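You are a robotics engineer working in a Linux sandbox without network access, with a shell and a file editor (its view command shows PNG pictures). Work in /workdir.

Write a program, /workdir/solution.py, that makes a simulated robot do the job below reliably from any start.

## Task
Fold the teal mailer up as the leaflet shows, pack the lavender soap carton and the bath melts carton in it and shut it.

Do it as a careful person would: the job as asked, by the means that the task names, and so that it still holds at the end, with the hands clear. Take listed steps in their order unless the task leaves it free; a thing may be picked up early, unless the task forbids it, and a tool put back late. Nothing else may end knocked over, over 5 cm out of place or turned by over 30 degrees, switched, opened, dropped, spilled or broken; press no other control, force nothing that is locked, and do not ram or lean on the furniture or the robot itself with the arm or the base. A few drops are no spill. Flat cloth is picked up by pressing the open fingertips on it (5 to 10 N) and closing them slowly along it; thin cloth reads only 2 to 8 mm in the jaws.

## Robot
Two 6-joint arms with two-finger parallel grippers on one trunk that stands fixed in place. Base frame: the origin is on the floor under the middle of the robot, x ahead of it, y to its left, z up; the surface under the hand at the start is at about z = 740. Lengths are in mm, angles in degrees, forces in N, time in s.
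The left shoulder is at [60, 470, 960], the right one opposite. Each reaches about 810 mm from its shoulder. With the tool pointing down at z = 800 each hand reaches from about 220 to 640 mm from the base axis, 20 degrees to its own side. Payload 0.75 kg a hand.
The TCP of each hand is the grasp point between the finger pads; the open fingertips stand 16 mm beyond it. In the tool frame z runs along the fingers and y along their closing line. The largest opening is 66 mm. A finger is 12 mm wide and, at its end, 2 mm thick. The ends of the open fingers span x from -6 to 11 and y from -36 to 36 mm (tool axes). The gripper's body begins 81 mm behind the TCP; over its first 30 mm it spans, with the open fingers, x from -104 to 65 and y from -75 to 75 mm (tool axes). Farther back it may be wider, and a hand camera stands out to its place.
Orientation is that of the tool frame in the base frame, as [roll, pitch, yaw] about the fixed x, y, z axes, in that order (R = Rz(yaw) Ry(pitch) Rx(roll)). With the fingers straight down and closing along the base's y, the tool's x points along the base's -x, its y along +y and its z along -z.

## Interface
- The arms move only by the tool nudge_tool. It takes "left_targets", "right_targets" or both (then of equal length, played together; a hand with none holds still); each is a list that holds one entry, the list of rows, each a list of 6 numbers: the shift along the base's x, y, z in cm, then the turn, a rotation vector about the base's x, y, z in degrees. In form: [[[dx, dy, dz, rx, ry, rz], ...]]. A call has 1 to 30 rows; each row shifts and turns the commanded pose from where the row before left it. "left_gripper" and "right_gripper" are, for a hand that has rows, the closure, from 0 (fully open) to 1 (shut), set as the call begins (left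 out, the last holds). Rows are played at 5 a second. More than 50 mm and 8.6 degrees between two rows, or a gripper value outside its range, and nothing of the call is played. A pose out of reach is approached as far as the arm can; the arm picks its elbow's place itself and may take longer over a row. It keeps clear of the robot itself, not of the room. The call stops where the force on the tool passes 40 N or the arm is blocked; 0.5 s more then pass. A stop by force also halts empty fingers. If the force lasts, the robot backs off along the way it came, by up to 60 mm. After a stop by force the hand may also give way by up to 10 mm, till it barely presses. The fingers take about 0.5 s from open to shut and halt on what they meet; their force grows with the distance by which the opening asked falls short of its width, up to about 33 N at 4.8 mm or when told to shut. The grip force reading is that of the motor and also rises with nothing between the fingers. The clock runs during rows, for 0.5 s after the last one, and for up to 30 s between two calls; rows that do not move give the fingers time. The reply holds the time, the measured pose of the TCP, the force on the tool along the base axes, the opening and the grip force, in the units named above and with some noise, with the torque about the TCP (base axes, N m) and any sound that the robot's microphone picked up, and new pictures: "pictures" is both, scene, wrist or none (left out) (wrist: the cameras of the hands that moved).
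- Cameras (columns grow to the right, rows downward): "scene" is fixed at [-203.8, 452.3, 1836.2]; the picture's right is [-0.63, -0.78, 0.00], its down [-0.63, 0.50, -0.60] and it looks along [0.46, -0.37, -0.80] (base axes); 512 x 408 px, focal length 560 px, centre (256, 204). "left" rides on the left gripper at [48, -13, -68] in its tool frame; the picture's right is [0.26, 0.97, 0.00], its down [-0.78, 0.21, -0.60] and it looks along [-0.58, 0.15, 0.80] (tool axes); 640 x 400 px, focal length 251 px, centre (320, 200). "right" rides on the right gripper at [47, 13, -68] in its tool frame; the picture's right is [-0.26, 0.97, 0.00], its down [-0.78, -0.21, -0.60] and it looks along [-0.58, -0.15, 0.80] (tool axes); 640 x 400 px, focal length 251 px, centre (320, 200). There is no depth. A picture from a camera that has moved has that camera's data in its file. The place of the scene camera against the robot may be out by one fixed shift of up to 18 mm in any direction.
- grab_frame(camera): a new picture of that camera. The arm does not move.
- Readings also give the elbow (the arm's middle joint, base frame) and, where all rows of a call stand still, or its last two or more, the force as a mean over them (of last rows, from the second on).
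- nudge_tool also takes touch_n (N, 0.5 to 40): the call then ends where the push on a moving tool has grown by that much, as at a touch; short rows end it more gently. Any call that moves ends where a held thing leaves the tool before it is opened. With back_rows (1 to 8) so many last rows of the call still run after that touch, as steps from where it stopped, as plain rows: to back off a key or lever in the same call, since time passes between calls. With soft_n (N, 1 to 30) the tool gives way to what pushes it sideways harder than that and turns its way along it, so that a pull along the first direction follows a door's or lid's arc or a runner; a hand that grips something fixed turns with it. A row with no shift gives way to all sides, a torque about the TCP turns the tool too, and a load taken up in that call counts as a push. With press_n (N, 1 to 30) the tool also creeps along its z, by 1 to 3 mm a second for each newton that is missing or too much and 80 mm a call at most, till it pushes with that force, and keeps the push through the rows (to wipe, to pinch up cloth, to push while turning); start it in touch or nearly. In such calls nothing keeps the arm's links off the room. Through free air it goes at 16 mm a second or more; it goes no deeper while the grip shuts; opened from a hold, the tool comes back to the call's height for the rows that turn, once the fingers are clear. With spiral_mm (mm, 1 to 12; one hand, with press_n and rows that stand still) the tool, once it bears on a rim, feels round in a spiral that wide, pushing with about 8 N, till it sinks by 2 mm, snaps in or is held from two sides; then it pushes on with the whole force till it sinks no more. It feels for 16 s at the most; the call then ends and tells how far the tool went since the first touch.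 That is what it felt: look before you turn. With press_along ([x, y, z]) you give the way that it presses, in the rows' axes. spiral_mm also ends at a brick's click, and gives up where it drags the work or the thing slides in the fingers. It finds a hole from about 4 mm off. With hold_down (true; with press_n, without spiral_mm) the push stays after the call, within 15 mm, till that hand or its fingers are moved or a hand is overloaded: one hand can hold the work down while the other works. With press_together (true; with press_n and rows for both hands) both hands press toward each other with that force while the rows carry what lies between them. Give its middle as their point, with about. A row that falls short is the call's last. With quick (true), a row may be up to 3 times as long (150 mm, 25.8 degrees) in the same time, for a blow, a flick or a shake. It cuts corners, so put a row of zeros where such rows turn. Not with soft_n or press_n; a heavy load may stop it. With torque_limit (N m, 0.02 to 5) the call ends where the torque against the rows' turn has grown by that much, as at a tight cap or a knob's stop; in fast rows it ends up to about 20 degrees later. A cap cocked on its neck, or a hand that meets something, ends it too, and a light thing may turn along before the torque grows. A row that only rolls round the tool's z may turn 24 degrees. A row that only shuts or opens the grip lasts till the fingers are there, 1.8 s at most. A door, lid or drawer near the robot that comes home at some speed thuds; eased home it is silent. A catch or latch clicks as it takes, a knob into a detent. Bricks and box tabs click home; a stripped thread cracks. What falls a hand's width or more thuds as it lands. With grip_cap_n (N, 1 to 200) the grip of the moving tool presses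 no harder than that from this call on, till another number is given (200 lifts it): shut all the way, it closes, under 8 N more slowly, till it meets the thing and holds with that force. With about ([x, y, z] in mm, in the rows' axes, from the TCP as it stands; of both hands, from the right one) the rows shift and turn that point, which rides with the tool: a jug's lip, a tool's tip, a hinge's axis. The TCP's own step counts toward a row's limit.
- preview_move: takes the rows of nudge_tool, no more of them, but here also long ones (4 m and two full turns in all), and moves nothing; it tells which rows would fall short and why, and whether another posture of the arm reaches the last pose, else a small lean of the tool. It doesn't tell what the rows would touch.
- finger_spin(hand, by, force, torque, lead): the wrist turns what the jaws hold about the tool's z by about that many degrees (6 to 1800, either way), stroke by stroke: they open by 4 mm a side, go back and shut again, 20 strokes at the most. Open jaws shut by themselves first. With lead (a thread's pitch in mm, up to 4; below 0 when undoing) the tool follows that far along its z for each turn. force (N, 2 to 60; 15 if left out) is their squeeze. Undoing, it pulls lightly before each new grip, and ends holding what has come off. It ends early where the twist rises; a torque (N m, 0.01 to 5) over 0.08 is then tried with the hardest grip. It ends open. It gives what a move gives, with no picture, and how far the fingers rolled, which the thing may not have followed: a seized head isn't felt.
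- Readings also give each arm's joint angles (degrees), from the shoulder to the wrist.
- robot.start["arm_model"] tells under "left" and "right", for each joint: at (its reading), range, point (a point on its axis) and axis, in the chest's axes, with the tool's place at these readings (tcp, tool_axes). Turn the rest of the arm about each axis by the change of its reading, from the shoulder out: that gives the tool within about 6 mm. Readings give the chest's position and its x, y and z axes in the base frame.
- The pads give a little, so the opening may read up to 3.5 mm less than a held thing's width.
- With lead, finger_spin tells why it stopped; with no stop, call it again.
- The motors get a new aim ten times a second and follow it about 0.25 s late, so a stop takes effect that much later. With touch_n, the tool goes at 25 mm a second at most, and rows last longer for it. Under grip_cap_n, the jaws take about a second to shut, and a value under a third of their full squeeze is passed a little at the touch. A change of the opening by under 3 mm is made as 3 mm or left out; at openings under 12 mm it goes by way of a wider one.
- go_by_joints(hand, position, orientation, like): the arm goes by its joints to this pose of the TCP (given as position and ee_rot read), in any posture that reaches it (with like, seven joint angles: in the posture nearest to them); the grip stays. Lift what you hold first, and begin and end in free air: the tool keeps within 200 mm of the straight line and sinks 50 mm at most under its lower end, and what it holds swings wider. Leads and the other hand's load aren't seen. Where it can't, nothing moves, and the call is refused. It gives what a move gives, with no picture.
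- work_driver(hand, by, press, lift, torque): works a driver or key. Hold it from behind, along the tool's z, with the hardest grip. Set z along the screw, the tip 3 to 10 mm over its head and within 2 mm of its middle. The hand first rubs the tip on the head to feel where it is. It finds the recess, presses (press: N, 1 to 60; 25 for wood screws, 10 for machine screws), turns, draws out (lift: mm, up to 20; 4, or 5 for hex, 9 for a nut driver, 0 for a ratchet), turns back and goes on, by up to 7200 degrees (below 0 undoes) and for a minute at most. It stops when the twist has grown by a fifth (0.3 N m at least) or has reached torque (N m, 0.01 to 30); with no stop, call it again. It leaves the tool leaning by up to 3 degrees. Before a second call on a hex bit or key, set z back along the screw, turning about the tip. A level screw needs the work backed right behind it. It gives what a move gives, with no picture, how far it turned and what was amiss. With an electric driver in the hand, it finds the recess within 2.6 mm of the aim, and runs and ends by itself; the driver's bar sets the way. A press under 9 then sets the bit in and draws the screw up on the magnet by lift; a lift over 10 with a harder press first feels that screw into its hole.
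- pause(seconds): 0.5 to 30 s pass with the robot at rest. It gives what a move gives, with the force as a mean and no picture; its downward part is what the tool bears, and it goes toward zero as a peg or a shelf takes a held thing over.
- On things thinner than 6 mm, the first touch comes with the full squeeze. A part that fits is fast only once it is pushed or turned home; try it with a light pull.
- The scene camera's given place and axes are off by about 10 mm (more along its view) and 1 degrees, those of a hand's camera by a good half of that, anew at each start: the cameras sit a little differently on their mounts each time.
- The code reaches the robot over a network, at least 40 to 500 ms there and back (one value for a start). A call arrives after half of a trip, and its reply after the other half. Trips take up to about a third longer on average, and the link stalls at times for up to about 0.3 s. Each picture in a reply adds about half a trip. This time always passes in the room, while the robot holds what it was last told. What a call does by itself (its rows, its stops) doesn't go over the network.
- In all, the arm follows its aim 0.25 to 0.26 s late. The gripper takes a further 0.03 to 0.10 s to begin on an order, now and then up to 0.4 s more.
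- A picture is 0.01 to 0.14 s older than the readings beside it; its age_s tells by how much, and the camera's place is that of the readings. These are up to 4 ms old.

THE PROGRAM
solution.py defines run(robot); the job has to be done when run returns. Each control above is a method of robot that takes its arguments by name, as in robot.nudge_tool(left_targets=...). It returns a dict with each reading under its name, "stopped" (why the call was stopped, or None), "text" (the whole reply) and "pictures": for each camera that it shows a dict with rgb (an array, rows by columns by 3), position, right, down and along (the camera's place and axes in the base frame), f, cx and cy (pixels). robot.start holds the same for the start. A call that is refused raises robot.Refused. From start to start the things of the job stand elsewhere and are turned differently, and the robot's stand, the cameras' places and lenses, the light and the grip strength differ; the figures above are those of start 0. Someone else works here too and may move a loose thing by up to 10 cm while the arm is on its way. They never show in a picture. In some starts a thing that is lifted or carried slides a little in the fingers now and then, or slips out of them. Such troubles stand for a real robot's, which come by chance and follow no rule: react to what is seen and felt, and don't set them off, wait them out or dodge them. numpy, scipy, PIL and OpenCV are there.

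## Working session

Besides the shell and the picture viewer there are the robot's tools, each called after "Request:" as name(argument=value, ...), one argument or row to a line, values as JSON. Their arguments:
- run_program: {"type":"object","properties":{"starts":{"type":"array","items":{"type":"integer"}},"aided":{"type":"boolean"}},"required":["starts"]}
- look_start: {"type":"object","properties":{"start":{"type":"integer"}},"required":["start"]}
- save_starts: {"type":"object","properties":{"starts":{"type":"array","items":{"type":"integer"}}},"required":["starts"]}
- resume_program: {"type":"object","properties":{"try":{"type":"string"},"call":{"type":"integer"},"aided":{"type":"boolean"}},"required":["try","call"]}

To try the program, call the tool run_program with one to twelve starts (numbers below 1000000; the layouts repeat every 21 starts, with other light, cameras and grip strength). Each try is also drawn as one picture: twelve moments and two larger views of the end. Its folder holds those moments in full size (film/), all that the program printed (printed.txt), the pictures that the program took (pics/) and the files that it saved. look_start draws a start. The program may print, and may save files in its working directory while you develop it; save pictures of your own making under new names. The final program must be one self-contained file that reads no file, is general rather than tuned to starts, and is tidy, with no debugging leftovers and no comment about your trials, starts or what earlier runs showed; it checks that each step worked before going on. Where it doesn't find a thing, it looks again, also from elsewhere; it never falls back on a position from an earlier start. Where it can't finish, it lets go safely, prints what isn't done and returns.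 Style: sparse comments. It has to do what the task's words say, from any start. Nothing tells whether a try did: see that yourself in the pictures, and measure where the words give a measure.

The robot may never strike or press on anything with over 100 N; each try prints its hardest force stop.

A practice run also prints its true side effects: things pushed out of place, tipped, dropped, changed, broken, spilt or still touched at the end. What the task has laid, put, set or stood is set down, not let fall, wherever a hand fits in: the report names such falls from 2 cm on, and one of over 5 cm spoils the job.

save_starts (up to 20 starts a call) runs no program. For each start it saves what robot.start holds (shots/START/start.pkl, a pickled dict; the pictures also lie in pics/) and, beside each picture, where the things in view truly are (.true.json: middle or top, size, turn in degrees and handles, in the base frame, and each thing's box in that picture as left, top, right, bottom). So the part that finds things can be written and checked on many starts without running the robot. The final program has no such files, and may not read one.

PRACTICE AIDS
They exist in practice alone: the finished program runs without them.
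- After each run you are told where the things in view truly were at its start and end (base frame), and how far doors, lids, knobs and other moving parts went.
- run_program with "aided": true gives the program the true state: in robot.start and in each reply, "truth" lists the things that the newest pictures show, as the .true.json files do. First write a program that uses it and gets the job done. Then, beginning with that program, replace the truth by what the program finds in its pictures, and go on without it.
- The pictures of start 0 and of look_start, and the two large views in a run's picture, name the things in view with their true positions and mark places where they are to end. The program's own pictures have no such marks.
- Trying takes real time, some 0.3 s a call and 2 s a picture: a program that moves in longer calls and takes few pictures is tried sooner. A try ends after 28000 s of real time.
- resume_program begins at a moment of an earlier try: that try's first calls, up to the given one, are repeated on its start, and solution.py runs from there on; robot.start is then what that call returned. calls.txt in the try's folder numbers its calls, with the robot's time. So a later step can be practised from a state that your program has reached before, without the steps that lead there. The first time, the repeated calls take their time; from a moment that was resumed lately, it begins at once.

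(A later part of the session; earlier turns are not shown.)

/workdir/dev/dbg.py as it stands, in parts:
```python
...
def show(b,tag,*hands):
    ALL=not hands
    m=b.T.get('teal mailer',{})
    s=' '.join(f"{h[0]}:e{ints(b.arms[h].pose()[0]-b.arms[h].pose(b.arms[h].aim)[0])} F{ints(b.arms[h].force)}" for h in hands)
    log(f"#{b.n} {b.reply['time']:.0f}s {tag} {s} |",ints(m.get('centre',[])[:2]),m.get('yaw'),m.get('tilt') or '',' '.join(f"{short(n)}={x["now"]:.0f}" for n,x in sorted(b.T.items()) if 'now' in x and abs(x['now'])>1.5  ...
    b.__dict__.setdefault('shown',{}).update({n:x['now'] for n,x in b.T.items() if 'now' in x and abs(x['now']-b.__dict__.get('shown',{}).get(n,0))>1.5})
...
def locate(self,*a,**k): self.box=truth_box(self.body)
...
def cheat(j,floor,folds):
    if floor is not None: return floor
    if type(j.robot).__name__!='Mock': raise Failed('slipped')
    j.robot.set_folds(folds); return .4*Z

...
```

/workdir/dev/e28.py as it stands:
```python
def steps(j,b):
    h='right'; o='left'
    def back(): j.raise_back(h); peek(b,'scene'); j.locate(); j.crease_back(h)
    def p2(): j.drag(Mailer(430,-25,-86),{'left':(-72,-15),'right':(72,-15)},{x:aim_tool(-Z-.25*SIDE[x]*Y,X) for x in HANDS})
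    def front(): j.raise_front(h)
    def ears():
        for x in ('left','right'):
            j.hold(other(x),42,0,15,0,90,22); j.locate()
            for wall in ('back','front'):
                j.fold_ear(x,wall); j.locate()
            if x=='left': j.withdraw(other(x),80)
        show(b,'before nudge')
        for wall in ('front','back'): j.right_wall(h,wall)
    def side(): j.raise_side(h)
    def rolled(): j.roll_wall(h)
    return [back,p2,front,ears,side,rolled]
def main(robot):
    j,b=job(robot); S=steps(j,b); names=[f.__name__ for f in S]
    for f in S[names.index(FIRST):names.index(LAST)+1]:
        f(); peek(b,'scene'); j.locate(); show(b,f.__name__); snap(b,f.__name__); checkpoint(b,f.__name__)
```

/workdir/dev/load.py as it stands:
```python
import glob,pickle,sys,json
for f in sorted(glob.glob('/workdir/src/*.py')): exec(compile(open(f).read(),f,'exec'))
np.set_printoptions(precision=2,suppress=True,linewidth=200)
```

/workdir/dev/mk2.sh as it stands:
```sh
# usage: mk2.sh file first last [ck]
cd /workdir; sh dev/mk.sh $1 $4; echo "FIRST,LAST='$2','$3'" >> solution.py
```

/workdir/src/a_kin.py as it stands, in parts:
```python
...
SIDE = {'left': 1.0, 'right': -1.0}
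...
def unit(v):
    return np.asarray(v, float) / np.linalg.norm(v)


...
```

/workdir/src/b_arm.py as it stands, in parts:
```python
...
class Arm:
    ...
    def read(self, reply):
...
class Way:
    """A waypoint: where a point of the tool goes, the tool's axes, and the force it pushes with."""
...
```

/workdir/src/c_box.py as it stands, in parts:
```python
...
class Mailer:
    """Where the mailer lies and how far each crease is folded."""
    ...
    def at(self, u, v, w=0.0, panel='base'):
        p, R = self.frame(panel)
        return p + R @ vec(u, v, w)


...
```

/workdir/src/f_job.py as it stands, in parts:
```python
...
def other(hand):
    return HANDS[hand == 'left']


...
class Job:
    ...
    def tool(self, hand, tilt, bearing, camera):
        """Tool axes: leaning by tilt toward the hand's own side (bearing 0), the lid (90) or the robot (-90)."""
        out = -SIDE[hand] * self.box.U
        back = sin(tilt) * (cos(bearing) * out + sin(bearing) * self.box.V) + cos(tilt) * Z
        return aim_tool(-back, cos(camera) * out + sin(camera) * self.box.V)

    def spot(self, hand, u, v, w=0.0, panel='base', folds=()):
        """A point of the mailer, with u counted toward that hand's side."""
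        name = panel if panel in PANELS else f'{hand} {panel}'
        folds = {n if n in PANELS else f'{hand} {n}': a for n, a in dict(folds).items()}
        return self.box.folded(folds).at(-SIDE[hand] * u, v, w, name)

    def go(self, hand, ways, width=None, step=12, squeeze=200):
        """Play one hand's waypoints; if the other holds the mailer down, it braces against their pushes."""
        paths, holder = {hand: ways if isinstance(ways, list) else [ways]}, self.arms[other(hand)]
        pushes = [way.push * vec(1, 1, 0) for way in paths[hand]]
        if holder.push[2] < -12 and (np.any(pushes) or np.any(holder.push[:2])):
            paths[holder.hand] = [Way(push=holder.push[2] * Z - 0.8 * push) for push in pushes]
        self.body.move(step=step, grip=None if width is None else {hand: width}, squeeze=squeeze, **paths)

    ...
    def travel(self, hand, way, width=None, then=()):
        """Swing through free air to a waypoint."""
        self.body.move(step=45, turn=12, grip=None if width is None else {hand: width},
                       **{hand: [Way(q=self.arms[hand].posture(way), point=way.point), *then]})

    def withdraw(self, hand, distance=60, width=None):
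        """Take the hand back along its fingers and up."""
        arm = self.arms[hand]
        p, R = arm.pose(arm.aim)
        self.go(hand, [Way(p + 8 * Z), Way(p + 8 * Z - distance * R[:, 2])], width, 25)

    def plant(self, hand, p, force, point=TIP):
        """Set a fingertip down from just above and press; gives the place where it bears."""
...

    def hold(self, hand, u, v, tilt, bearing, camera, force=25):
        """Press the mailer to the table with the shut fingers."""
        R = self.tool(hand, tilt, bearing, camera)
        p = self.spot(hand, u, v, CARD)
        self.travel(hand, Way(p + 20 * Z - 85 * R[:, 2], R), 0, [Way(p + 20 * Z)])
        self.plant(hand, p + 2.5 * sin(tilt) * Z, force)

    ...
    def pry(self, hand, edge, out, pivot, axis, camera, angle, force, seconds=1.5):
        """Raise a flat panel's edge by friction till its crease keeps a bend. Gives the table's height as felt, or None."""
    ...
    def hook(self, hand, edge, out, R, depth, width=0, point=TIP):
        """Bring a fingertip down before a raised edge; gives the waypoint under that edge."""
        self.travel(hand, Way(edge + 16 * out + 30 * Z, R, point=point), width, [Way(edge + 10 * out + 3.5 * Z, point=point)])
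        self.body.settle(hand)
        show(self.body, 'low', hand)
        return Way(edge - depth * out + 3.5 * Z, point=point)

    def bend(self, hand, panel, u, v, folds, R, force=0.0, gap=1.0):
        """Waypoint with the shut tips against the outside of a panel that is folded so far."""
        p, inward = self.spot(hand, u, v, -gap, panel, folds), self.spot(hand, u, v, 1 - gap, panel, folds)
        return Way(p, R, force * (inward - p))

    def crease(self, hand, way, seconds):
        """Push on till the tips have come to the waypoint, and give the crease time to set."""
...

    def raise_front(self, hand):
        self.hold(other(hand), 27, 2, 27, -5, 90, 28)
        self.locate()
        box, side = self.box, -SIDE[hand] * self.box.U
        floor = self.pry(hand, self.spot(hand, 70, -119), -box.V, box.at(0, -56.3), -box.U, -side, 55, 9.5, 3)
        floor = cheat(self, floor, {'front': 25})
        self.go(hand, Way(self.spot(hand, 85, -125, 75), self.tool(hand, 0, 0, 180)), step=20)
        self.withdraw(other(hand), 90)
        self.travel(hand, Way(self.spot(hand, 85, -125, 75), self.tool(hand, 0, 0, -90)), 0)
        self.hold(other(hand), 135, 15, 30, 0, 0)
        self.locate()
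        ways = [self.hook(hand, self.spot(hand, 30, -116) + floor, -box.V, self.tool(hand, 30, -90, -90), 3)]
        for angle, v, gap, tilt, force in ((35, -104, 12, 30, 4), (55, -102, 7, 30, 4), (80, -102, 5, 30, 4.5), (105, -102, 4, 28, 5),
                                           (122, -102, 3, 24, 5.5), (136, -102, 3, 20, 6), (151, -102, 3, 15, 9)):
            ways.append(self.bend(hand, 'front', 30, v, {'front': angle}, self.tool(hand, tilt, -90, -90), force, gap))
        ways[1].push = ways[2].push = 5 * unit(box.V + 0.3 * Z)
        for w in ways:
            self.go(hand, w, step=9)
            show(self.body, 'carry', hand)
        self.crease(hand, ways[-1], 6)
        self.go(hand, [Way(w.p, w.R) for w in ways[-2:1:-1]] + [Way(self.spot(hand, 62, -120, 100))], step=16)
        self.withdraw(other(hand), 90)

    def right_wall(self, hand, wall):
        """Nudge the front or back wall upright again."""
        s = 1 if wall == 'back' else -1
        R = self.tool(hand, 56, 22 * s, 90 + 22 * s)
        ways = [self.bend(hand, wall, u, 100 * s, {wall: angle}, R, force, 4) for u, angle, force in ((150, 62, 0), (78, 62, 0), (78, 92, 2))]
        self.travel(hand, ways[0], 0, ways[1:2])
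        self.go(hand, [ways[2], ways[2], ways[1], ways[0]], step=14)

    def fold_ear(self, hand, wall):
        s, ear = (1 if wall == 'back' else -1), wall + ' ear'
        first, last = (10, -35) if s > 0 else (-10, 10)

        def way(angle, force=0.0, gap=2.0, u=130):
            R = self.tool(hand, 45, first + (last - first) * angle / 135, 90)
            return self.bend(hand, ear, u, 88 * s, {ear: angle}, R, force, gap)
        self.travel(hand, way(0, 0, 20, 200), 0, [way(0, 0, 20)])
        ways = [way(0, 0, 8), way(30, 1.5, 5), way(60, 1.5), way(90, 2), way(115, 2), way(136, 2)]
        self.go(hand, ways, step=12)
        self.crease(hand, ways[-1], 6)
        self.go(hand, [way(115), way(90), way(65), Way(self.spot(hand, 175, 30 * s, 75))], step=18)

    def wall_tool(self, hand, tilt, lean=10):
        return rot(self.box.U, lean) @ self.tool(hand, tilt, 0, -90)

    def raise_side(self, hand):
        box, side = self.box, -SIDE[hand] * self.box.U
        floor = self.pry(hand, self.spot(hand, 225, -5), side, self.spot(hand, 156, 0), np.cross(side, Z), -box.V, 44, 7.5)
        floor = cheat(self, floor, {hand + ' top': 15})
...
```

```bash
cd /workdir; cat dev/mock.py dev/flatfit.py dev/mont.py; ls runs; ls runs/036_start15; ls start0/pics
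```

```text
"""Offline stand-in (my own guess of the physics) for designing motions. usage: python3 dev/mock.py [x y yaw] ; runs solution.py"""
import sys,os,pickle,copy,time,mujoco,numpy as np,cv2
from scipy.spatial import ConvexHull
exec(open('/workdir/dev/load.py').read())
def f(a): return ' '.join('%.6g'%x for x in np.ravel(a))
MESH=[];HULL={}
def geom(name,pts,attr):
    pts=np.array(pts,float); MESH.append(f'<mesh name="{name}" vertex="{f(pts/1000)}"/>'); HULL[name]=pts
    return f'<geom name="{name}" type="mesh" mesh="{name}" {attr}/>'
def boxp(x,y,z): return [(a,b,c) for a in x for b in y for c in z]
def build(x,y,yaw,cartons,mu=1.1,mut=.5):
    MESH.clear(); s=''; act=''; eq=''
    for h in HANDS:
        p,R,pts,axes,_=chain(h,np.zeros(6)); last=np.zeros(3); A=f'contype="{2 if h=="left" else 4}" conaffinity="{1+(4 if h=="left" else 2)}" friction="{mu}" mass="0"'
        for j in range(6):
            K=STIFFNESS[j]*57.3
            s+=f'<body name="{h}{j}" pos="{f((pts[j]-last)/1000)}" gravcomp="1"><inertial pos="0 0 0" mass=".4" diaginertia=".002 .002 .002"/><joint name="{h}{j}" axis="{f(axes[j])}" armature=".05" damping="{K*.08}" frictionloss="{STIFFNESS[j]*(PLAY[j]+3*PLAY_LOADED[j])}" solimpfriction=".99 .999 .001" solreffriction=".004 1"/>'
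            act+=f'<position joint="{h}{j}" kp="{K}"/>'; last=pts[j]
            if j in(1,2,3): s+=geom(f'{h[0]}_link{j}',[e+vec(a,b,c) for e in (np.zeros(3),pts[j+1]-pts[j]) for a,b,c in boxp((-22,22),(-35,35),(-22,22))],A)
        s+=f'<body name="{h}tool" pos="{f((p-last)/1000)}" xyaxes="{f(R[:,0])} {f(R[:,1])}" gravcomp="1">'
        s+=geom(h[0]+'_rail',boxp((-30,33),(-75,75),(-111,-75)),A)+geom(h[0]+'_motor',boxp((-30,30),(-35,35),(-200,-111)),A)+geom(h[0]+'_bracket',boxp((-104,-30),(-23,23),(-140,-81)),A)
        s+=geom(h[0]+'_cam',boxp((33,65),np.array((-25,25))-13*SIDE[h],(-111,-76)),A)
        for g,n in((1,'p'),(-1,'m')):
            s+=f'<body name="{h}f{n}" gravcomp="1"><inertial pos="0 0 0" mass=".08" diaginertia="1e-4 1e-4 1e-4"/><joint name="{h}f{n}" type="slide" axis="0 {g} 0" damping="80" armature=".5"/>'
            s+=geom(f'{h[0]}_tip{n}',boxp((-1,9),(0,2*g),(16,))+boxp((-6,14),(.5*g,6.5*g),(1,)),A)
            s+=geom(f'{h[0]}_finger{n}',boxp((-6,14),(.5*g,6.5*g),(1,))+boxp((-23,29),(2.3*g,22*g),(-50,)),A)+geom(f'{h[0]}_carr{n}',boxp((-23,29),(3*g,25*g),(-50,))+boxp((-23,29),(3*g,42*g),(-81,-100)),A)+'</body>'
            act+=f'<position joint="{h}f{n}" kp="14000" forcerange="-33 33"/>'
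        eq+=f'<joint joint1="{h}fp" joint2="{h}fm" solref=".004 1"/>'
        s+='</body>'*7
    def panel(n,origin):
        parent,at,axis,out=PANELS[n]; o=f'<body name="{n}" pos="{f((at-origin)/1000)}">' if parent else f'<body name="base" pos="{x/1000} {y/1000} .7414" euler="0 0 {yaw}">'
        lim=155
        o+=f'<joint name="{n}" axis="{f(axis)}" range="-30 {lim}" damping=".002" armature="2e-5" solreflimit=".004 1" solimplimit=".99 .999 .001"/>' if parent else '<freejoint/>'
        o+=geom(n,[vec(u,v,w)-at for u,v in out for w in(0,CARD)],f'density="180" friction="{mut}"')
        return o+''.join(panel(c,at) for c in PANELS if PANELS[c][0]==n)+'</body>'
    s+=panel('base',None)
    for n,(cx,cy,cyaw,size) in cartons.items():
        s+=f'<body name="{n}" pos="{cx/1000} {cy/1000} {.74+size[2]/2000}" euler="0 0 {cyaw}"><freejoint/>'+geom(n,boxp(*[(-d/2,d/2) for d in size]),f'mass=".05" friction="{mut}"')+'</body>'
    HULL['table']=np.array(boxp((100,900),(-700,700),(739,740)))
    s+=f'<geom name="table" type="plane" size="2 2 1" pos="0 0 .74" friction="{mut}"/><body name="deck">'+geom('deck',boxp((-100,185),(-400,400),(825,845)),'')+'</body>'
    ex=''.join(f'<exclude body1="{h} outer" body2="{h} inner"/><exclude body1="base" body2="{h} inner"/>' for h in HANDS)
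    for h in HANDS: eq+=''.join(f'<joint name="{h} {n}" joint1="{h} {n}" polycoef="1.5708 0 0 0 0" active="false" solref=".02 1"/>' for n in('outer','top','inner'))
    return mujoco.MjModel.from_xml_string(f'<mujoco><option timestep=".001" integrator="implicitfast" cone="elliptic" impratio="10"/><default><geom solref=".004 1" solimp=".97 .995 .001"/></default><asset>{"".join(MESH)}</asset><worldbody>{s}</worldbody><contact>{ex}</contact><equality>{eq}</equality><actuator>{act}</actuator></mujoco>')
LONG={'front':'front wall','back':'back wall','lid':'lid','tuck':'tuck flap'}
for h in HANDS: LONG.update({f'{h} outer':f'{h} outer wall',f'{h} top':f'{h} wall top',f'{h} inner':f'{h} inner wall',f'{h} front ear':f'{h} front ear',f'{h} back ear':f'{h} back ear',f'{h} wing':f'{h} lid wing'})
class Mock:
    class Refused(Exception): pass
    mock=True
    def __init__(s,x=348,y=19,yaw=-96,cartons={},stiff=1,folds=None,**k):
        s.m=m=build(x,y,yaw,cartons,**k); s.d=d=mujoco.MjData(m); s.cartons=cartons
        s.qa={h:[m.joint(f'{h}{j}').qposadr[0] for j in range(6)] for h in HANDS}; s.names=list(LONG); s.ha=np.array([m.joint(n).qposadr[0] for n in s.names]); s.hj=[m.joint(n).id for n in s.names]
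        s.k=stiff*1e-3*np.array([np.ptp(PANELS[n][3]@np.abs(PANELS[n][2][:2])) for n in s.names]); s.rest=np.zeros(len(s.k)); s.most=s.rest.copy()
        s.cmd={};s.q={};s.lag={};s.w={};s.wl={};s.cap={};s.frames=[];s.seen={}
        for h in HANDS:
            q=vec(41,12,88,0,80,41); s.q[h]=q; s.lag[h]=q.copy(); s.cmd[h]=forward(h,q); d.qpos[s.qa[h]]=np.radians(q); s.w[h]=s.wl[h]=66.
            for n in 'pm': d.qpos[m.joint(f'{h}f{n}').qposadr[0]]=.033
        if folds:
            for h in HANDS:
                q=vec(20,0,100,0,80,20); s.q[h]=q; s.lag[h]=q.copy(); s.cmd[h]=forward(h,q); d.qpos[s.qa[h]]=np.radians(q)
            s.set_folds(folds)
        s.spin(.3); s.start=s.reply()
    def set_folds(s,folds,rest=None):
        for n,a in folds.items():
            i=s.names.index(n); s.d.qpos[s.ha[i]]=np.radians(a); s.rest[i]=(rest or {}).get(n,a); s.most[i]=s.rest[i]/.6
        s.spin(.5); s.start=s.reply()
    def force(s,h):
        i=8*HANDS.index(h); J=jacobian(h,np.degrees(s.d.qpos[s.qa[h]]))[2].copy(); J[:3]/=1000
        d=s.d; t=d.qfrc_constraint.copy(); k=d.efc_type==1; t[d.efc_id[k]]-=.8*d.efc_force[k]
        return np.linalg.solve(J@J.T+1e-6*np.eye(6),J@t[i:i+6])
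    def spin(s,T,goal=None):
        m,d=s.m,s.d; n=int(round(T/.02)); q0=dict(s.q); ft=np.zeros(6)
        for k in range(n):
            for i,h in enumerate(HANDS):
                if goal and h in goal: s.q[h]=q0[h]+(goal[h]-q0[h])*(k+1)/n
                s.lag[h]+=(s.q[h]-s.lag[h])*.02/.12
                if k%5==0: w=weight_torque(h,s.lag[h]); s.cap[h]=SAG*w; m.dof_frictionloss[8*i:8*i+6]=STIFFNESS*(PLAY+PLAY_LOADED*np.abs(w))
                d.ctrl[8*i:8*i+6]=np.radians(s.lag[h]+s.cap[h]); s.wl[h]+=np.clip(s.w[h]-s.wl[h],-2.6,2.6); d.ctrl[8*i+6:8*i+8]=(s.wl[h]-(2 if s.wl[h]<.1 else 0))/2000
            a=np.degrees(d.qpos[s.ha]); s.most=np.maximum(s.most,a)
            s.rest=np.maximum(s.rest,.52*(a-9)); s.rest+=np.maximum(np.minimum(.6*a,a-8)-s.rest,0)*.02/3.5; s.rest=np.minimum(s.rest,a+10+.4*s.most)
            m.qpos_spring[s.ha]=np.radians(s.rest); m.jnt_stiffness[s.hj]=s.k*(.95+.0035*s.most)/np.radians(np.maximum(9,s.most-.52*(s.most-9)))
            mujoco.mj_step(m,d,20)
            for h in HANDS:
                e=[m.equality(f'{h} {x}').id for x in('outer','top','inner')]
                if not d.eq_active[e[0]]:
                    b=d.body(f'{h} inner'); t=d.body('base').xmat.reshape(3,3).T@(b.xpos+b.xmat.reshape(3,3)@vec(-.0635*SIDE[h],0,0)-d.body('base').xpos)*1000
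                    if abs(t[0])>84.5 and t[2]<1.5 and abs(a[s.names.index(h+' outer')]-90)<8: d.eq_active[e]=1; s.sound='click'
            if k%3==0:
                for c in range(d.ncon):
                    g=[m.geom(x).name for x in d.contact[c].geom]
                    if any(x[1]=='_' for x in g) or 'deck' in g:
                        mujoco.mj_contactForce(m,d,c,ft); key='~'.join(sorted(g,key=lambda x:x[1]!='_')); s.seen[key]=max(s.seen.get(key,0),np.linalg.norm(ft[:3]))
            if goal and k%3==0 and max(np.linalg.norm(s.force(h)[:3]) for h in goal)>40: return 'force'
    def reply(s,stopped=None):
        d=s.d; r=dict(time=round(d.time,1),stopped=stopped,text=(stopped or '')+getattr(s,'sound','') or 'time',pictures={}); s.sound=''
        for h in HANDS:
            q=np.degrees(d.qpos[s.qa[h]]); p,R=forward(h,q); F=s.force(h)
            r.update({h+'_position':p,h+'_ee_rot':Rotation.from_matrix(R).as_euler('xyz',degrees=True),h+'_joint angles':np.insert(q,2,0),h+'_force':F[:3],h+'_torque':F[3:],h+'_gripper_width':round(2000*d.joint(h+'fp').qpos[0],1),h+'_grip_force':0})
        def item(n,name): b=d.body(n); R=b.xmat.reshape(3,3); return dict(name=name,centre=list(b.xpos*1000),yaw=round(np.degrees(np.arctan2(R[1,0],R[0,0])),1),tilt=round(np.degrees(np.arccos(min(1,R[2,2])))))
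        r['truth']=[item('base','teal mailer')]+[item(n,n) for n in s.cartons]+[dict(name='teal mailer '+LONG[n],now=np.degrees(d.qpos[a])) for n,a in zip(s.names,s.ha)]
        return r
    def nudge_tool(s,**k):
        rows={h:k[h+'_targets'][0] for h in HANDS if h+'_targets' in k}; stop=None
        for h in rows:
            if h+'_gripper' in k: s.w[h]=66*(1-k[h+'_gripper'])
        for i in range(len(next(iter(rows.values())))):
            goal={}
            for h in rows:
                x=np.array(rows[h][i]); p,R=s.cmd[h]; s.cmd[h]=p+x[:3]*10,exp_rot(np.radians(x[3:]))@R; goal[h]=inverse(h,*s.cmd[h],s.q[h])[0]
            stop=s.spin(.2,goal)
            if stop:
                for h in rows: s.q[h]=np.degrees(s.d.qpos[s.qa[h]]); s.cmd[h]=forward(h,s.q[h])
                break
        s.spin(.6); return s.reply(stop)
    def go_by_joints(s,hand,position,orientation,like):
        s.cmd[hand]=np.array(position),Rotation.from_euler('xyz',orientation,degrees=True).as_matrix()
        s.spin(1.5,{hand:inverse(hand,*s.cmd[hand],np.delete(np.array(like),2))[0]}); s.spin(.6); return s.reply()
    def pause(s,seconds): s.spin(seconds); return s.reply()
    def grab_frame(s,camera): return s.reply()
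    def contacts(s):
        o=' '.join(f'{k}:{v:.0f}' for k,v in s.seen.items() if v>.3 and not ('_tip' in k and v>4 and ('base' in k or 'outer' in k))); s.seen={}; return o
    def draw(s,tag='',az=200,el=30,sc=1.0):
        d=s.d; c=d.body('base').xpos*1000+60*Z; a,e=np.radians([az,el]); back=vec(np.cos(a)*np.cos(e),np.sin(a)*np.cos(e),np.sin(e)); r=unit(np.cross(Z,back)); up=np.cross(back,r)
        W,H=480,340; im=np.full((H,W,3),(200,215,220),'u1'); zb=np.full((H,W),-1e9); yy,xx=np.mgrid[:H,:W]
        for n,pts in HULL.items():
            if n in('table','deck') or 'link1' in n: continue
            b=d.body(s.m.geom(n).bodyid[0]); P=pts@b.xmat.reshape(3,3).T+b.xpos*1000-c; hull=ConvexHull(P); S=np.c_[W/2+sc*P@r,H/2-sc*P@up,P@back]
            col=vec(90,90,200) if n[:2]=='l_' else vec(200,110,90) if n[:2]=='r_' else vec(190,180,40) if n in PANELS else vec(40,200,230)
            for t,eqn in zip(hull.simplices,hull.equations):
                if eqn[:3]@back<.01: continue
                mk=np.zeros((H,W),'u1'); cv2.fillConvexPoly(mk,(S[t,:2]*16).astype('i4'),1,8,4); i=np.nonzero(mk)
                if not len(i[0]): continue
                z=np.clip(np.c_[i[1],i[0],np.ones(len(i[0]))]@np.linalg.lstsq(np.c_[S[t,:2],np.ones(3)],S[t,2],rcond=None)[0],S[t,2].min(),S[t,2].max()); ok=z>zb[i]; i=i[0][ok],i[1][ok]
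                zb[i]=z[ok]; im[i]=col*(.65+.35*eqn[:3]@unit(vec(-.4,.5,.8)))
        cv2.putText(im,tag,(4,14),0,.45,(0,0,0),1); s.frames.append(im)
    def save(s,cols=3):
        fr=s.frames+[s.frames[0]*0]*(-len(s.frames)%cols)
        cv2.imwrite('/workdir/tmp/m.png',np.vstack([np.hstack(fr[i:i+cols]) for i in range(0,len(fr),cols)]))
if __name__=='__main__':
    os.chdir('/workdir/tmp'); open('log.txt','w'); ns={'__name__':'sol'}; exec(compile(open('../solution.py').read(),'solution.py','exec'),ns)
    ns['CAL15']={h:([0.]*6,[0.]*3) for h in HANDS}
    R=Mock(**eval('dict(%s)'%' '.join(sys.argv[1:]))); t=time.time(); ns['run'](R)
    print(open('log.txt').read(),R.contacts(),{h:np.degrees(R.d.qpos[R.qa[h]]).round() for h in HANDS},f'real {time.time()-t:.0f}s')
    if R.frames: R.save()
import sys,pickle,cv2; sys.path.insert(0,'/workdir/dev')
from kin import *
from scipy.ndimage import map_coordinates
np.set_printoptions(precision=1,suppress=True,linewidth=200)
HALF=np.array([(0,-109),(7.5,-112),(11,-119),(91,-119),(91,-117.5),(118,-115.2),(142,-101.8),(142,-62.5),(139,-59.5),(91,-59.5),(91,-57.3),(157,-57.3),(157,-53.2),(225,-50),(225,50),(157,53.2),(157,57.3),(91,57.3),(91,59.5),(139,59.5),(142,62.5),(142,101.8),(118,115.2),(91,117.5),(91,120),(82,120),(82,122.5),(91,124.2),(100,128),(108,133.5),(116,141),(128,156),(136,170),(136,203),(82,223),(82,229.5),(77,229.5),(76.5,265),(75,273),(71,279),(65,283.3),(57,285),(0,285)],float)
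def outline(H=None):
    H=HALF if H is None else H
    return np.vstack([H,(H*[-1,1])[-2:0:-1]])
def samples(poly,step=4,skip=()):
    P=[];N=[];I=[]
    for i,(a,b) in enumerate(zip(poly,np.roll(poly,-1,0))):
        L=np.linalg.norm(b-a); n=int(L/step)
        if L<7: continue
        for k in range(n):
            t=(k+.5)/n; P.append(a+(b-a)*t); N.append(np.array([b[1]-a[1],a[0]-b[0]])/L); I.append((i,t))
    return np.array(P),np.array(N),np.array(I)
def teal(rgb):
    f=cv2.GaussianBlur(rgb.astype('f4'),(0,0),0.7); return (np.minimum(f[...,1],f[...,2]+8)-f[...,0])/(f[...,1]+15),f
def proj(c,T,P):
    d=(P-T[0])@T[1]; return d[:,:2]/d[:,2:]*c['f']+[c['cx']-.5,c['cy']-.5],d[:,2]
def camT(c): return np.array(c['position'],float),Rot.from_matrix(np.array([c['right'],c['down'],c['along']]).T).as_matrix()
def fit(c,T,cen,yaw,H=None,ranges=(40,25,16,10,6,4,3,3),prior=1):
    P2,N2,I=samples(outline(H)); R=Rot.from_euler('z',yaw,degrees=True).as_matrix()
    gap=(abs(abs(P2[:,1])-57.5)<3)&(abs(P2[:,0])<146)
    P2,N2,I=P2[~gap],N2[~gap],I[~gap]
    P=np.c_[P2,P2[:,0]*0]@R.T+[cen[0],cen[1],742.8]; N=np.c_[N2,N2[:,0]*0]@R.T
    t,f=teal(c['rgb']); lum=f.sum(2)/3; hi=np.percentile(t[t>.15],60); T0=T
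    for rg in ranges:
        Q=P.copy(); Q[np.sum((T[0]-P)*N,1)>0,2]-=2.8
        x,z=proj(c,T,Q); tg=proj(c,T,Q+np.cross([0,0,1],N))[0]-x; tg/=np.linalg.norm(tg,axis=1)[:,None]; n=np.c_[tg[:,1],-tg[:,0]]
        n*=np.sign(np.sum(n*(proj(c,T,Q+N)[0]-x),1))[:,None]
        s=np.arange(-rg-4,rg+4.01,.5); X=x[:,None]+n[:,None]*s[None,:,None]
        pr=map_coordinates(t,[X[...,1],X[...,0]],order=1,cval=np.nan); lu=map_coordinates(lum,[X[...,1],X[...,0]],order=1,cval=np.nan); rd=map_coordinates(f[...,0],[X[...,1],X[...,0]],order=1,cval=np.nan)
        k=np.arange(8,len(s)-8)
        ok=(pr[:,k-8]>hi*.5)&(pr[:,k+6]<hi*.3)&(lu[:,k+8]>lu[:,k-8]*1.0)
        g=np.nan_to_num(rd[:,k+1]-rd[:,k-1])*ok/(1+(s[k]/rg)**2); j=g.argmax(1); good=(g.max(1)>5)&(z>10)
        a=np.arange(len(j)); jj=np.clip(j,1,len(k)-2); den=g[a,jj-1]-2*g[a,jj]+g[a,jj+1]; off=s[k][j]+np.clip(np.where(den<0,.25*(g[a,jj-1]-g[a,jj+1])/np.minimum(den,-1e-6),0),-.3,.3)
        tgt=x+n*off[:,None]
        for it in range(4):
            def res(d): return np.sum((proj(c,(T[0]+d[:3],Rot.from_rotvec(d[3:]/200).as_matrix()@T[1]),Q[good])[0]-tgt[good])*n[good],1)
            r=res(np.zeros(6)); J=np.array([(res(np.eye(6)[i]*.01)-r)/.01 for i in range(6)]).T
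            w=1/(1+(r/max(.7,rg/5))**2); d0=np.r_[T[0]-T0[0],200*Rot.from_matrix(T[1]@T0[1].T).as_rotvec()]; lam=prior*(rg/15)**2*.3
            Hh=J.T@(J*w[:,None]); d=-np.linalg.solve(Hh+lam*np.eye(6),J.T@(w*r)+lam*d0); T=(T[0]+d[:3],Rot.from_rotvec(d[3:]/200).as_matrix()@T[1])
    mm=np.sum((proj(c,T,Q+N)[0]-proj(c,T,Q)[0])*n,1)
    return T,dict(r=r,good=good,I=I[good],mm=mm[good],x=x,H=Hh,w=w,J=J)
def rect(c,T,cen,yaw,sc=2.5):
    u,v=np.meshgrid(np.arange(-260,260,1/sc),np.arange(310,-150,-1/sc))
    a=np.radians(yaw); P=np.stack([cen[0]+u*np.cos(a)-v*np.sin(a),cen[1]+u*np.sin(a)+v*np.cos(a),u*0+742.8],-1)
    x,z=proj(c,T,P.reshape(-1,3)); x=x.reshape(*u.shape,2).astype('f4'); x[z.reshape(u.shape)<0]=-9
    return cv2.remap(c['rgb'],x[...,0],x[...,1],cv2.INTER_CUBIC),z.reshape(u.shape)
if __name__=='__main__':
    out=[]
    for st,cen,yaw in((3,(303,68),-90),(15,(348,19),-96.4)):
        for h,r,cmd,ok in pickle.load(open(f'runs/006_start{st}/data.pkl','rb')):
            c=r['pictures'][h]; T0=camT(c); T,inf=fit(c,T0,cen,yaw)
            out.append((st,h,r,T,inf,cen,yaw))
            if 0: print(st,h,q6(r,h),T[0]-T0[0],np.degrees(Rot.from_matrix(T[1]@T0[1].T).as_rotvec()),inf['good'].sum(),round(np.median(abs(inf['r'])),2))
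    pickle.dump(out,open('tmp/fits.pkl','wb'))
import sys,glob,os
from PIL import Image,ImageDraw
# usage: mont.py cols scale crop|- files...
cols=int(sys.argv[1]); sc=float(sys.argv[2]); crop=None if sys.argv[3]=='-' else tuple(map(int,sys.argv[3].split(',')))
ims=[]
for f in sys.argv[4:]:
    im=Image.open(f).convert('RGB')
    if crop and 'scene' in f: im=im.crop(crop)
    im=im.resize((int(im.width*sc),int(im.height*sc)),Image.LANCZOS); ImageDraw.Draw(im).text((3,3),os.path.basename(f)[:-4],fill=(255,0,0)); ims.append(im)
w=max(i.width for i in ims); h=max(i.height for i in ims)
W=Image.new('RGB',(w*cols,h*((len(ims)+cols-1)//cols)))
for k,im in enumerate(ims): W.paste(im,(k%cols*w,k//cols*h))
W.save('/workdir/tmp/m.png')
003_start3
004_start3
005_start3
006_start15
006_start3
007_start15
008_start15
009_start15
009_start3
010_start15
011_start15
012_start15
013_start15
014_start15
015_start15
016_start15
017_start15
018_start15
019_start15
020_start15
021_start15
022_start15
023_start15
024_start15
025_start15
026_start15
027_start15
028_start15
029_start15
030_start15
031_start15
032_start15
033_start15
034_start15
035_start15
036_start15
calls.txt
film
film.png
log.txt
moves.pkl
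pics
printed.txt
solution.py
000_left.json
000_left.png
000_right.json
000_right.png
000_scene.json
000_scene.png
```

View /workdir/start0/pics/000_scene.png

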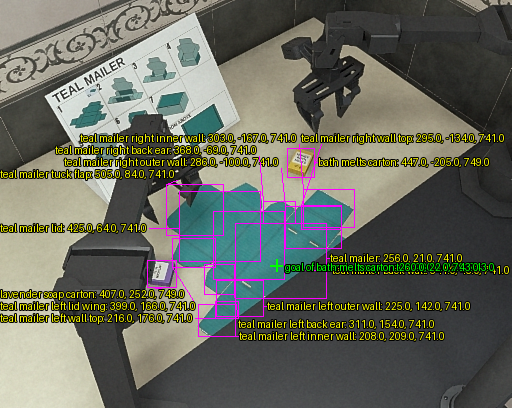

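```bash
cd /workdir; python3 - <<'E'
s=open('src/f_job.py').read()
s=s.replace('''    def hold(self, hand, u, v, tilt, bearing, camera, force=25):
        """Press the mailer to the table with the shut fingers."""''','''    def hold(self, hand, u, v, tilt, bearing, camera, force=25, width=0):
        """Press the mailer to the table with the fingertips."""''')
s=s.replace('''        self.travel(hand, Way(p + 20 * Z - 85 * R[:, 2], R), 0, [Way(p + 20 * Z)])
        self.plant(hand, p + 2.5''','''        self.travel(hand, Way(p + 20 * Z - 85 * R[:, 2], R), width, [Way(p + 20 * Z)])
        self.plant(hand, p + 2.5''')
s=s.replace("self.hold(other(hand), 135, 15, 30, 0, 0)","self.hold(other(hand), 125, 12, 30, 0, 0, 28, 66)")
s=s.replace("self.spot(hand, 30, -116) + floor","self.spot(hand, 22, -116) + floor").replace("self.bend(hand, 'front', 30, v,","self.bend(hand, 'front', 22, v,")
s=s.replace("first, last = (10, -35) if s > 0","first, last = (10, -18) if s > 0")
open('src/f_job.py','w').write(s)
E
sh dev/mk2.sh dev/e28.py front ears; python3 dev/mock.py "x=427,y=-16,yaw=-94,stiff=1.2,folds={'back':86}"
```

```text
#14 32s pried 16.5 floor 0.4 r:e20,-12,-5 F-4,-4,1 | 428,-17 -93.0  BW=82 FW=22 r_tipm~table:14 r_tipm~front:12 r_rail~lid:1
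#25 58s low r:e0,0,0 F-1,-3,2 | 428,-15 -93.1  FW=25 LBE=-2 r_rail~lid:0 r_motor~tuck:0 l_fingerp~left back ear:1
#26 58s carry r:e-1,0,0 F-3,-5,2 | 428,-15 -93.1   l_fingerp~left back ear:0 r_fingerp~front:2 r_fingerm~front:2
#27 60s carry r:e1,0,3 F-6,-2,0 | 428,-15 -92.9  FW=44 l_fingerp~left back ear:1 r_fingerp~front:5 r_fingerm~front:4
#28 61s carry r:e2,1,2 F-4,0,-3 | 429,-16 -92.5 2 FW=59 LOW=2 l_fingerp~left back ear:0 r_fingerp~front:4 r_fingerm~front:2
#29 62s carry r:e0,0,-1 F-4,0,-4 | 430,-16 -92.0 2 FW=75 l_fingerp~left back ear:1 r_fingerp~front:6
#30 63s carry r:e-4,-1,-4 F-9,-5,1 | 432,-16 -91.4 1 FW=95 l_fingerp~left back ear:1 r_fingerp~front:6 r_tipp~front:3 r_tipm~front:3
#31 64s carry r:e-4,-1,-3 F-9,-5,3 | 433,-17 -91.0  FW=113 l_fingerp~left back ear:1 r_tipp~front:4 r_tipm~front:4
#32 65s carry r:e-5,-1,-1 F-10,-7,6 | 433,-17 -90.7  FW=125 LFE=-14 l_fingerp~left back ear:1 r_tipp~front:6 r_tipm~front:6 l_fingerm~left front ear:7
#33 66s carry r:e-4,0,2 F-11,-7,11 | 434,-16 -90.4  FW=138 LFE=-30 RFE=-2 l_fingerp~left back ear:1 l_fingerm~left front ear:7 r_tipp~front:7 r_tipm~front:7
#37 74s crease 13.9 short -0.1 r:e-1,-1,0 F-9,-2,11 | 437,-17 -88.8  FW=141 l_fingerp~left back ear:1 l_fingerm~left front ear:11 r_tipp~front:8 r_tipm~front:8
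#40 82s front  | 439,-16 -89.3  BW=86 FW=83 LFE=-10 l_fingerp~left back ear:1 l_fingerm~left front ear:7 r_tipp~front:8 r_tipm~front:8
CHECKPOINT front 40 81.9
#50 116s crease 2.0 short -1.1 l:e8,7,0 F-4,6,2 | 440,-17 -90.0  BW=81 LBE=133 LLW=2 l_fingerp~left back ear:2 r_cam~right wing:1 l_tipp~left back ear:3 l_tipm~left back ear:3 l_rail~left wing:4 l_cam~left wing:6
#55 131s crease 2.9 short -3.7 l:e-4,-1,-1 F-1,4,2 | 440,-17 -89.9  BW=86 FW=80 LBE=77 LFE=142 l_cam~left wing:3 l_tipp~left back ear:2 l_tipm~left back ear:2 r_cam~right wing:0 l_fingerp~left front ear:2 l_tipp~left front ear:2 l_fingerm~left front ear:0 l_tipm~left front ear:2
#67 174s crease 2.0 short -0.9 r:e1,0,-2 F-4,-2,4 | 440,-19 -90.3  BW=76 FW=83 LFE=83 RBE=132 l_tipp~left front ear:2 l_tipm~left front ear:2 r_rail~tuck:0 r_rail~lid:1 r_rail~right wing:9 r_bracket~tuck:1 r_bracket~lid:1 r_bracket~right wing:1 l_cam~lid:1 l_cam~left wing:3 r_fingerm~right back ear:3 r_tipm~right back ear:3 r_tipp~right back ear:3
#72 188s crease 2.8 short -3.4 r:e-3,1,-1 F-1,-4,2 | 441,-17 -90.4  BW=86 FW=80 RBE=77 RFE=141 r_tipp~right back ear:2 r_tipm~right back ear:2 r_fingerm~right front ear:2 r_tipm~right front ear:3 r_tipp~right front ear:3
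#73 190s before nudge  | 441,-17 -90.4  BW=86 FW=83 LBE=77 LFE=83 RBE=77 RFE=83 r_tipp~right front ear:2 r_tipm~right front ear:2
#78 205s ears  | 443,-15 -89.1  BW=86 FW=83 LBE=77 LFE=83 RBE=77 RFE=83 r_tipm~front:4 l_cam~left wing:3 r_rail~right wing:8 l_cam~lid:5 r_tipp~back:3 r_tipm~back:3
CHECKPOINT ears 78 204.7
  {'left': array([  46.,   53.,   65.,   13.,   52., -141.]), 'right': array([ 14.,  59.,  64.,  57.,  77., 149.])} real 32s
```

```bash
cd /workdir; python3 - <<'E'
s=open('src/f_job.py').read()
s=s.replace("self.hold(other(hand), 125, 12, 30, 0, 0, 28, 66)","self.hold(other(hand), 154, 8, 30, 0, 0, 28, 66)")
a=s.index("    def right_wall"); b=s.index("    def wall_tool")
s=s[:a]+'''    def right_wall(self, hand, wall):
        """Nudge the front or back wall upright again."""
        if wall == 'back':
            R = self.tool(hand, 60, 12, -80)
            ways = [self.bend(hand, 'wing', u, 185, {wall: angle, 'lid': 3, 'wing': 5}, R, force, 4) for u, angle, force in ((175, 66, 0), (112, 66, 0), (112, 94, 1))]
        else:
            R = self.tool(hand, 56, -22, 68)
            ways = [self.bend(hand, wall, u, -100, {wall: angle}, R, force, 4) for u, angle, force in ((150, 62, 0), (78, 62, 0), (78, 94, 2))]
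        self.travel(hand, ways[0], 0, ways[1:2])
        self.go(hand, [ways[2], ways[2]], step=14)
        show(self.body, 'nudge', hand)
        self.go(hand, [ways[1], ways[0]], step=18)

    def fold_ear(self, hand, wall):
        s, ear = (1 if wall == 'back' else -1), wall + ' ear'
        tilts, bearings = ((45, 45, 36, 25, 22, 22), (10, 8, 0, -35, -55, -70)) if s > 0 else ((45,) * 6, (-10, -6, -1, 3, 7, 10))

        def way(angle, force=0.0, gap=2.0, u=130):
            R = self.tool(hand, *(np.interp(angle, (0, 30, 60, 90, 115, 138), a) for a in (tilts, bearings)), 90)
            return self.bend(hand, ear, u, 88 * s, {ear: angle}, R, force, gap)
        self.travel(hand, way(0, 0, 20, 200), 0, [way(0, 0, 20)])
        ways = [way(0, 0, 8), way(30, 1.5, 5), way(60, 1.5), way(90, 2), way(115, 2), way(138, 2)]
        self.go(hand, ways, step=12)
        self.crease(hand, ways[-1], 6)
        self.go(hand, [way(115), way(90), way(65), Way(self.spot(hand, 175, 30 * s, 75))], step=18)

'''+s[b:]
open('src/f_job.py','w').write(s)
s=open('dev/e28.py').read()
s=s.replace("j.hold(other(x),42,0,15,0,90,22)","j.hold(other(x),42,-5,15,-45,90,22)")
open('dev/e28.py','w').write(s)
E
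sh dev/mk2.sh dev/e28.py front ears; python3 dev/mock.py "x=427,y=-16,yaw=-94,stiff=1.2,folds={'back':86}"
```

```text
#14 32s pried 16.5 floor 0.4 r:e20,-12,-5 F-4,-4,1 | 428,-17 -93.0  BW=82 FW=22 r_tipm~table:14 r_tipm~front:12 r_rail~lid:1
#25 58s low r:e0,0,0 F-1,-3,2 | 428,-15 -93.1  BW=86 FW=25 r_rail~lid:0 r_motor~tuck:0 l_tipp~left top:8 l_tipm~left top:9 r_cam~deck:73 l_tipp~left outer:1
#26 58s carry r:e-1,0,0 F-3,-5,2 | 428,-15 -93.1   l_tipp~left outer:1 l_tipp~left top:8 l_tipm~left top:8 r_fingerp~front:2 r_fingerm~front:2
#27 60s carry r:e1,0,3 F-6,-2,0 | 428,-16 -92.8  FW=43 l_tipp~left top:8 l_tipm~left top:8 r_fingerm~front:3 r_fingerp~front:4
#28 61s carry r:e2,0,2 F-5,-1,-2 | 431,-16 -92.1 2 FW=58 l_tipp~left top:7 l_tipm~left top:8 r_fingerp~front:4 r_fingerm~front:2
#29 62s carry r:e1,0,1 F-5,-1,-2 | 434,-16 -90.9 3 FW=72 LWT=2 l_tipp~left top:5 l_tipm~left top:8 r_fingerp~front:4
#30 63s carry r:e-2,-3,-4 F-9,-6,1 | 439,-18 -89.0 1 FW=86 l_tipm~left top:8 r_fingerp~front:4 r_tipp~front:4 r_tipm~front:3
#31 64s carry r:e-1,-4,-3 F-9,-7,4 | 441,-18 -88.3  FW=104 l_tipm~left top:6 r_tipp~front:4 r_tipm~front:4
#32 65s carry r:e0,-3,0 F-8,-6,6 | 442,-18 -88.0  FW=119 l_tipm~left top:6 r_tipp~front:4 r_tipm~front:4
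#33 66s carry r:e2,-2,2 F-8,-5,9 | 442,-18 -87.9  FW=136 l_tipm~left top:7 r_tipp~front:5 r_tipm~front:5
#34 72s crease 9.0 short -0.6 r:e2,-2,1 F-7,-4,8 | 443,-18 -87.6   l_tipm~left top:7 r_tipp~front:5 r_tipm~front:5
#37 79s front  | 443,-17 -87.3  BW=86 FW=79 l_tipm~left top:8 r_tipp~front:4 r_tipm~front:4
CHECKPOINT front 37 79.1
EXC Failed('the left arm cannot reach [464.  97. 776.] (6, [ 32.  41.  91.  52.  38. 173.])') main:802 ears:792 fold_ear:593 go:398 move:700 move:236 plan:229
  {'left': array([ 23.,  51.,  75.,  56.,  55., 169.]), 'right': array([  48.,   46.,   80.,    0.,   40., -134.])} real 15s
```

```bash
cd /workdir; python3 - <<'E'
s=open('src/f_job.py').read()
s=s.replace('''        tilts, bearings = ((45, 45, 36, 25, 22, 22), (10, 8, 0, -35, -55, -70)) if s > 0 else ((45,) * 6, (-10, -6, -1, 3, 7, 10))
''','''        first, last = (10, -18) if s > 0 else (-10, 10)
''')
s=s.replace('''        def way(angle, force=0.0, gap=2.0, u=130):
            R = self.tool(hand, *(np.interp(angle, (0, 30, 60, 90, 115, 138), a) for a in (tilts, bearings)), 90)''','''        def way(angle, force=0.0, gap=2.0, u=132):
            R = self.tool(hand, 46, first + (last - first) * angle / 138, 90)''')
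a=s.index("    def raise_front"); b=s.index("    def right_wall")
s=s[:a]+'''    def raise_front(self, hand):
        self.hold(other(hand), 62, 14, 24, -14, 80, 28)
        self.locate()
        box, side = self.box, -SIDE[hand] * self.box.U
        floor = self.pry(hand, self.spot(hand, 36, -119), -box.V, box.at(0, -56.3), -box.U, -side, 55, 9.5, 3)
        floor = cheat(self, floor, {'front': 25})
        self.go(hand, Way(self.spot(hand, 85, -125, 75), self.tool(hand, 0, 0, 180)), step=20)
        self.travel(hand, Way(self.spot(hand, 85, -125, 75), self.tool(hand, 0, 0, -90)), 0)
        self.locate()
        ways = [self.hook(hand, self.spot(hand, 36, -116) + floor, -box.V, self.tool(hand, 27, -90, -90), 3)]
        for angle, v, gap, tilt, force in ((35, -104, 12, 28, 4), (55, -102, 7, 30, 4), (80, -102, 5, 30, 4.5), (105, -102, 4, 28, 5),
                                           (122, -102, 3, 24, 5.5), (136, -102, 3, 20, 6), (151, -102, 3, 15, 9)):
            ways.append(self.bend(hand, 'front', 36, v, {'front': angle}, self.tool(hand, tilt, -90, -90), force, gap))
        ways[1].push = ways[2].push = 5 * unit(box.V + 0.3 * Z)
        for w in ways:
            self.go(hand, w, step=9)
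            show(self.body, 'carry', hand)
        self.crease(hand, ways[-1], 6)
        self.go(hand, [Way(w.p, w.R) for w in ways[-2:1:-1]] + [Way(self.spot(hand, 62, -120, 100))], step=16)
        self.withdraw(other(hand), 90)

'''+s[b:]
open('src/f_job.py','w').write(s)
s=open('dev/e28.py').read()
s=s.replace("Mailer(430,-25,-86)","Mailer(440,-25,-86)")
open('dev/e28.py','w').write(s)
E
sh dev/mk2.sh dev/e28.py front ears; python3 dev/mock.py "x=437,y=-16,yaw=-94,stiff=1.2,folds={'back':86}"
```

```text
#14 33s pried -8.6 floor 0.4 r:e-9,5,4 F-22,-13,8 | 445,-10 -93.1  BW=82 FW=13 l_cam~left wing:1 r_tipm~table:25 r_tipm~front:11 l_rail~r_cam:31
#18 43s low r:e0,0,0 F-1,-4,2 | 445,-11 -93.1   l_rail~r_cam:19 l_cam~left wing:1
#19 44s carry r:e-8,1,-2 F-7,-7,5 | 445,-11 -93.1  FW=12 l_cam~left wing:0 r_tipp~front:3 r_tipm~front:3 r_tipp~table:2 r_tipm~table:2
#20 45s carry r:e-12,2,0 F-14,-7,2 | 445,-10 -92.9  FW=27 l_cam~left wing:0 r_tipp~front:8 r_tipm~front:8
#21 46s carry r:e0,2,6 F-4,1,-3 | 447,-11 -92.3  FW=59 r_tipp~front:11 r_tipm~front:9 l_cam~left wing:1
#22 47s carry r:e3,-1,4 F-6,-4,2 | 448,-12 -91.2  FW=79 r_tipp~front:10 l_cam~left wing:1
#23 49s carry r:e1,-2,1 F-8,-1,-2 | 451,-13 -89.0  FW=96 r_tipp~front:6 r_tipm~front:6 l_cam~left wing:1
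#24 50s carry r:e3,-3,2 F-6,-7,8 | 454,-14 -87.3  FW=111 l_cam~left wing:1 r_tipp~front:5 r_tipm~front:5
#25 51s carry r:e4,-3,3 F-11,1,1 | 455,-15 -86.0  FW=123 l_cam~left wing:1 r_tipp~front:5 r_tipm~front:5 l_rail~r_rail:5
#26 52s carry r:e-4,3,10 F-16,-18,21 | 458,-13 -85.2  FW=121 l_cam~left wing:2 r_tipp~front:7 r_tipm~front:7 l_rail~r_rail:26
   ! 28 force
EXC Failed('force') main:800 front:785 raise_front:565 crease:508 go:398 move:698 move:265
 l_rail~r_rail:26 r_tipp~front:7 r_tipm~front:7 l_cam~left wing:2 {'left': array([  41.,   48.,   78.,   26.,   37., -148.]), 'right': array([ 55.,  48.,  69., -15.,  56.,  64.])} real 16s
```

```bash
cd /workdir; python3 - <<'E'
s=open('src/f_job.py').read()
s=s.replace("self.hold(other(hand), 62, 14, 24, -14, 80, 28)","self.hold(other(hand), 40, 12, 27, -12, 80, 28)")
s=s.replace("self.spot(hand, 36, -119), -box.V","self.spot(hand, 70, -119), -box.V")
s=s.replace("(80, -102, 5, 30, 4.5), (105, -102, 4, 28, 5)","(80, -102, 5, 32, 4.5), (105, -102, 4, 35, 5)").replace("(122, -102, 3, 24, 5.5), (136, -102, 3, 20, 6), (151, -102, 3, 15, 9)","(122, -102, 3, 37, 5.5), (136, -102, 3, 38, 6), (151, -102, 3, 38, 9)")
s=s.replace("self.spot(hand, 36, -116)","self.spot(hand, 40, -116)").replace("'front', 36, v","'front', 40, v")
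open('src/f_job.py','w').write(s)
E
sh dev/mk2.sh dev/e28.py front ears; python3 dev/mock.py "x=437,y=-16,yaw=-94,stiff=1.2,folds={'back':86}"
```

```text
#14 32s pried 16.5 floor 0.4 r:e20,-12,-6 F-5,-4,1 | 439,-17 -92.5  BW=83 FW=22 l_cam~lid:1 r_tipm~table:13 r_tipm~front:12
#18 43s low r:e0,0,0 F-1,-3,2 | 439,-17 -92.5  BW=85 FW=25 r_motor~tuck:0 l_cam~lid:0
#19 44s carry r:e-2,0,0 F-4,-5,2 | 439,-17 -92.5   l_cam~lid:0 r_fingerp~front:2 r_fingerm~front:2
#20 45s carry r:e1,-1,4 F-9,-6,3 | 439,-17 -92.4  FW=45 r_fingerp~front:7 r_fingerm~front:5 l_cam~lid:0
#21 46s carry r:e4,-3,2 F-3,1,-5 | 439,-17 -92.4  FW=64 r_fingerp~front:8 r_fingerm~front:5 l_cam~lid:1
#22 48s carry r:e1,-4,0 F-7,-6,1 | 440,-17 -92.0  FW=79 r_fingerp~front:8 l_cam~lid:1 r_tipp~front:4 r_tipm~front:5 r_fingerm~front:1
#23 49s carry r:e1,-3,-2 F-7,-8,6 | 441,-17 -91.3  FW=102 r_tipp~front:5 r_tipm~front:5 l_cam~lid:0
#24 50s carry r:e-1,-3,-2 F-9,-7,7 | 442,-18 -90.7  FW=117 r_tipp~front:6 r_tipm~front:6 l_cam~lid:1 l_carrm~front:9
#25 51s carry r:e-7,-1,3 F-19,-11,14 | 443,-17 -89.8   r_tipp~front:12 r_tipm~front:12 l_carrm~front:18 l_cam~lid:0
#26 52s carry r:e-8,2,10 F-17,-15,24 | 447,-14 -87.6  FW=121 l_cam~lid:0 l_carrm~front:23 r_tipp~front:17 r_tipm~front:17
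#30 60s crease 16.5 short 4.6 r:e-6,5,2 F-11,-3,18 | 449,-12 -84.9  BW=80 FW=125 l_carrm~front:23 r_tipp~front:17 r_tipm~front:17 l_cam~left wing:1 l_fingerm~front:8
#33 68s front  | 451,-10 -86.2  BW=86 FW=73 l_cam~left wing:2 l_fingerm~front:5 l_carrm~front:18 r_tipp~front:10 r_tipm~front:10
CHECKPOINT front 33 67.5
#42 102s crease 2.0 short -4.8 l:e17,14,4 F-3,9,5 | 456,-14 -89.3  LBE=122 LLW=81 L=3 l_fingerp~left back ear:16 l_tipp~left back ear:10 l_tipm~left back ear:5 r_cam~lid:1 l_rail~left wing:16
#47 118s crease 2.7 short -2.2 l:e-3,0,-1 F-2,5,2 | 456,-15 -89.2  FW=71 LBE=70 LFE=141 LLW=52 l_rail~left wing:6 l_tipp~left back ear:3 l_tipm~left back ear:3 l_fingerp~left front ear:2 l_tipp~left front ear:3 l_tipm~left front ear:3 l_cam~left wing:1
#58 159s crease 2.0 short -0.9 r:e3,-2,-2 F-4,-2,4 | 455,-14 -88.8  BW=76 FW=74 LFE=83 LLW=46 RBE=133 l_cam~left wing:2 l_tipp~left front ear:2 l_tipm~left front ear:2 r_rail~right wing:6 r_bracket~lid:2 r_bracket~right wing:12 r_fingerm~right back ear:6 r_tipm~right back ear:3 r_tipp~right back ear:3
#63 174s crease 2.8 short -3.6 r:e-3,1,-1 F-2,-4,2 | 455,-13 -88.9  BW=86 FW=70 RBE=77 RFE=142 r_tipp~right back ear:2 r_tipm~right back ear:2 r_fingerm~right front ear:3 r_tipm~right front ear:3 r_tipp~right front ear:3
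#64 177s before nudge  | 455,-12 -88.9  BW=86 FW=74 LBE=70 LFE=83 LLW=46 RBE=77 RFE=83 r_tipp~right front ear:1 r_tipm~right front ear:1
#66 180s nudge r:e0,-2,-2 F-4,-3,1 | 456,-12 -88.1  FW=92 r_fingerm~front:1 r_tipm~front:7
#70 192s nudge r:e3,-3,-3 F8,1,-3 | 456,-12 -88.2  BW=92 FW=74 LLW=28 L=3 RLW=11 r_tipm~front:6 r_fingerm~front:2 r_fingerp~right wing:3 r_tipp~right wing:3 l_cam~left wing:4 r_tipm~right wing:3
#72 194s ears  | 456,-12 -88.2  BW=86 FW=74 LBE=70 LFE=83 LLW=46 RBE=77 RFE=83 l_cam~left wing:4 r_tipp~right wing:2 r_tipm~right wing:2 r_fingerp~right wing:2
CHECKPOINT ears 72 194.5
  {'left': array([  49.,   51.,   68.,   -2.,   45., -128.]), 'right': array([ 11.,  55.,  57.,  61.,  81., -20.])} real 33s
```

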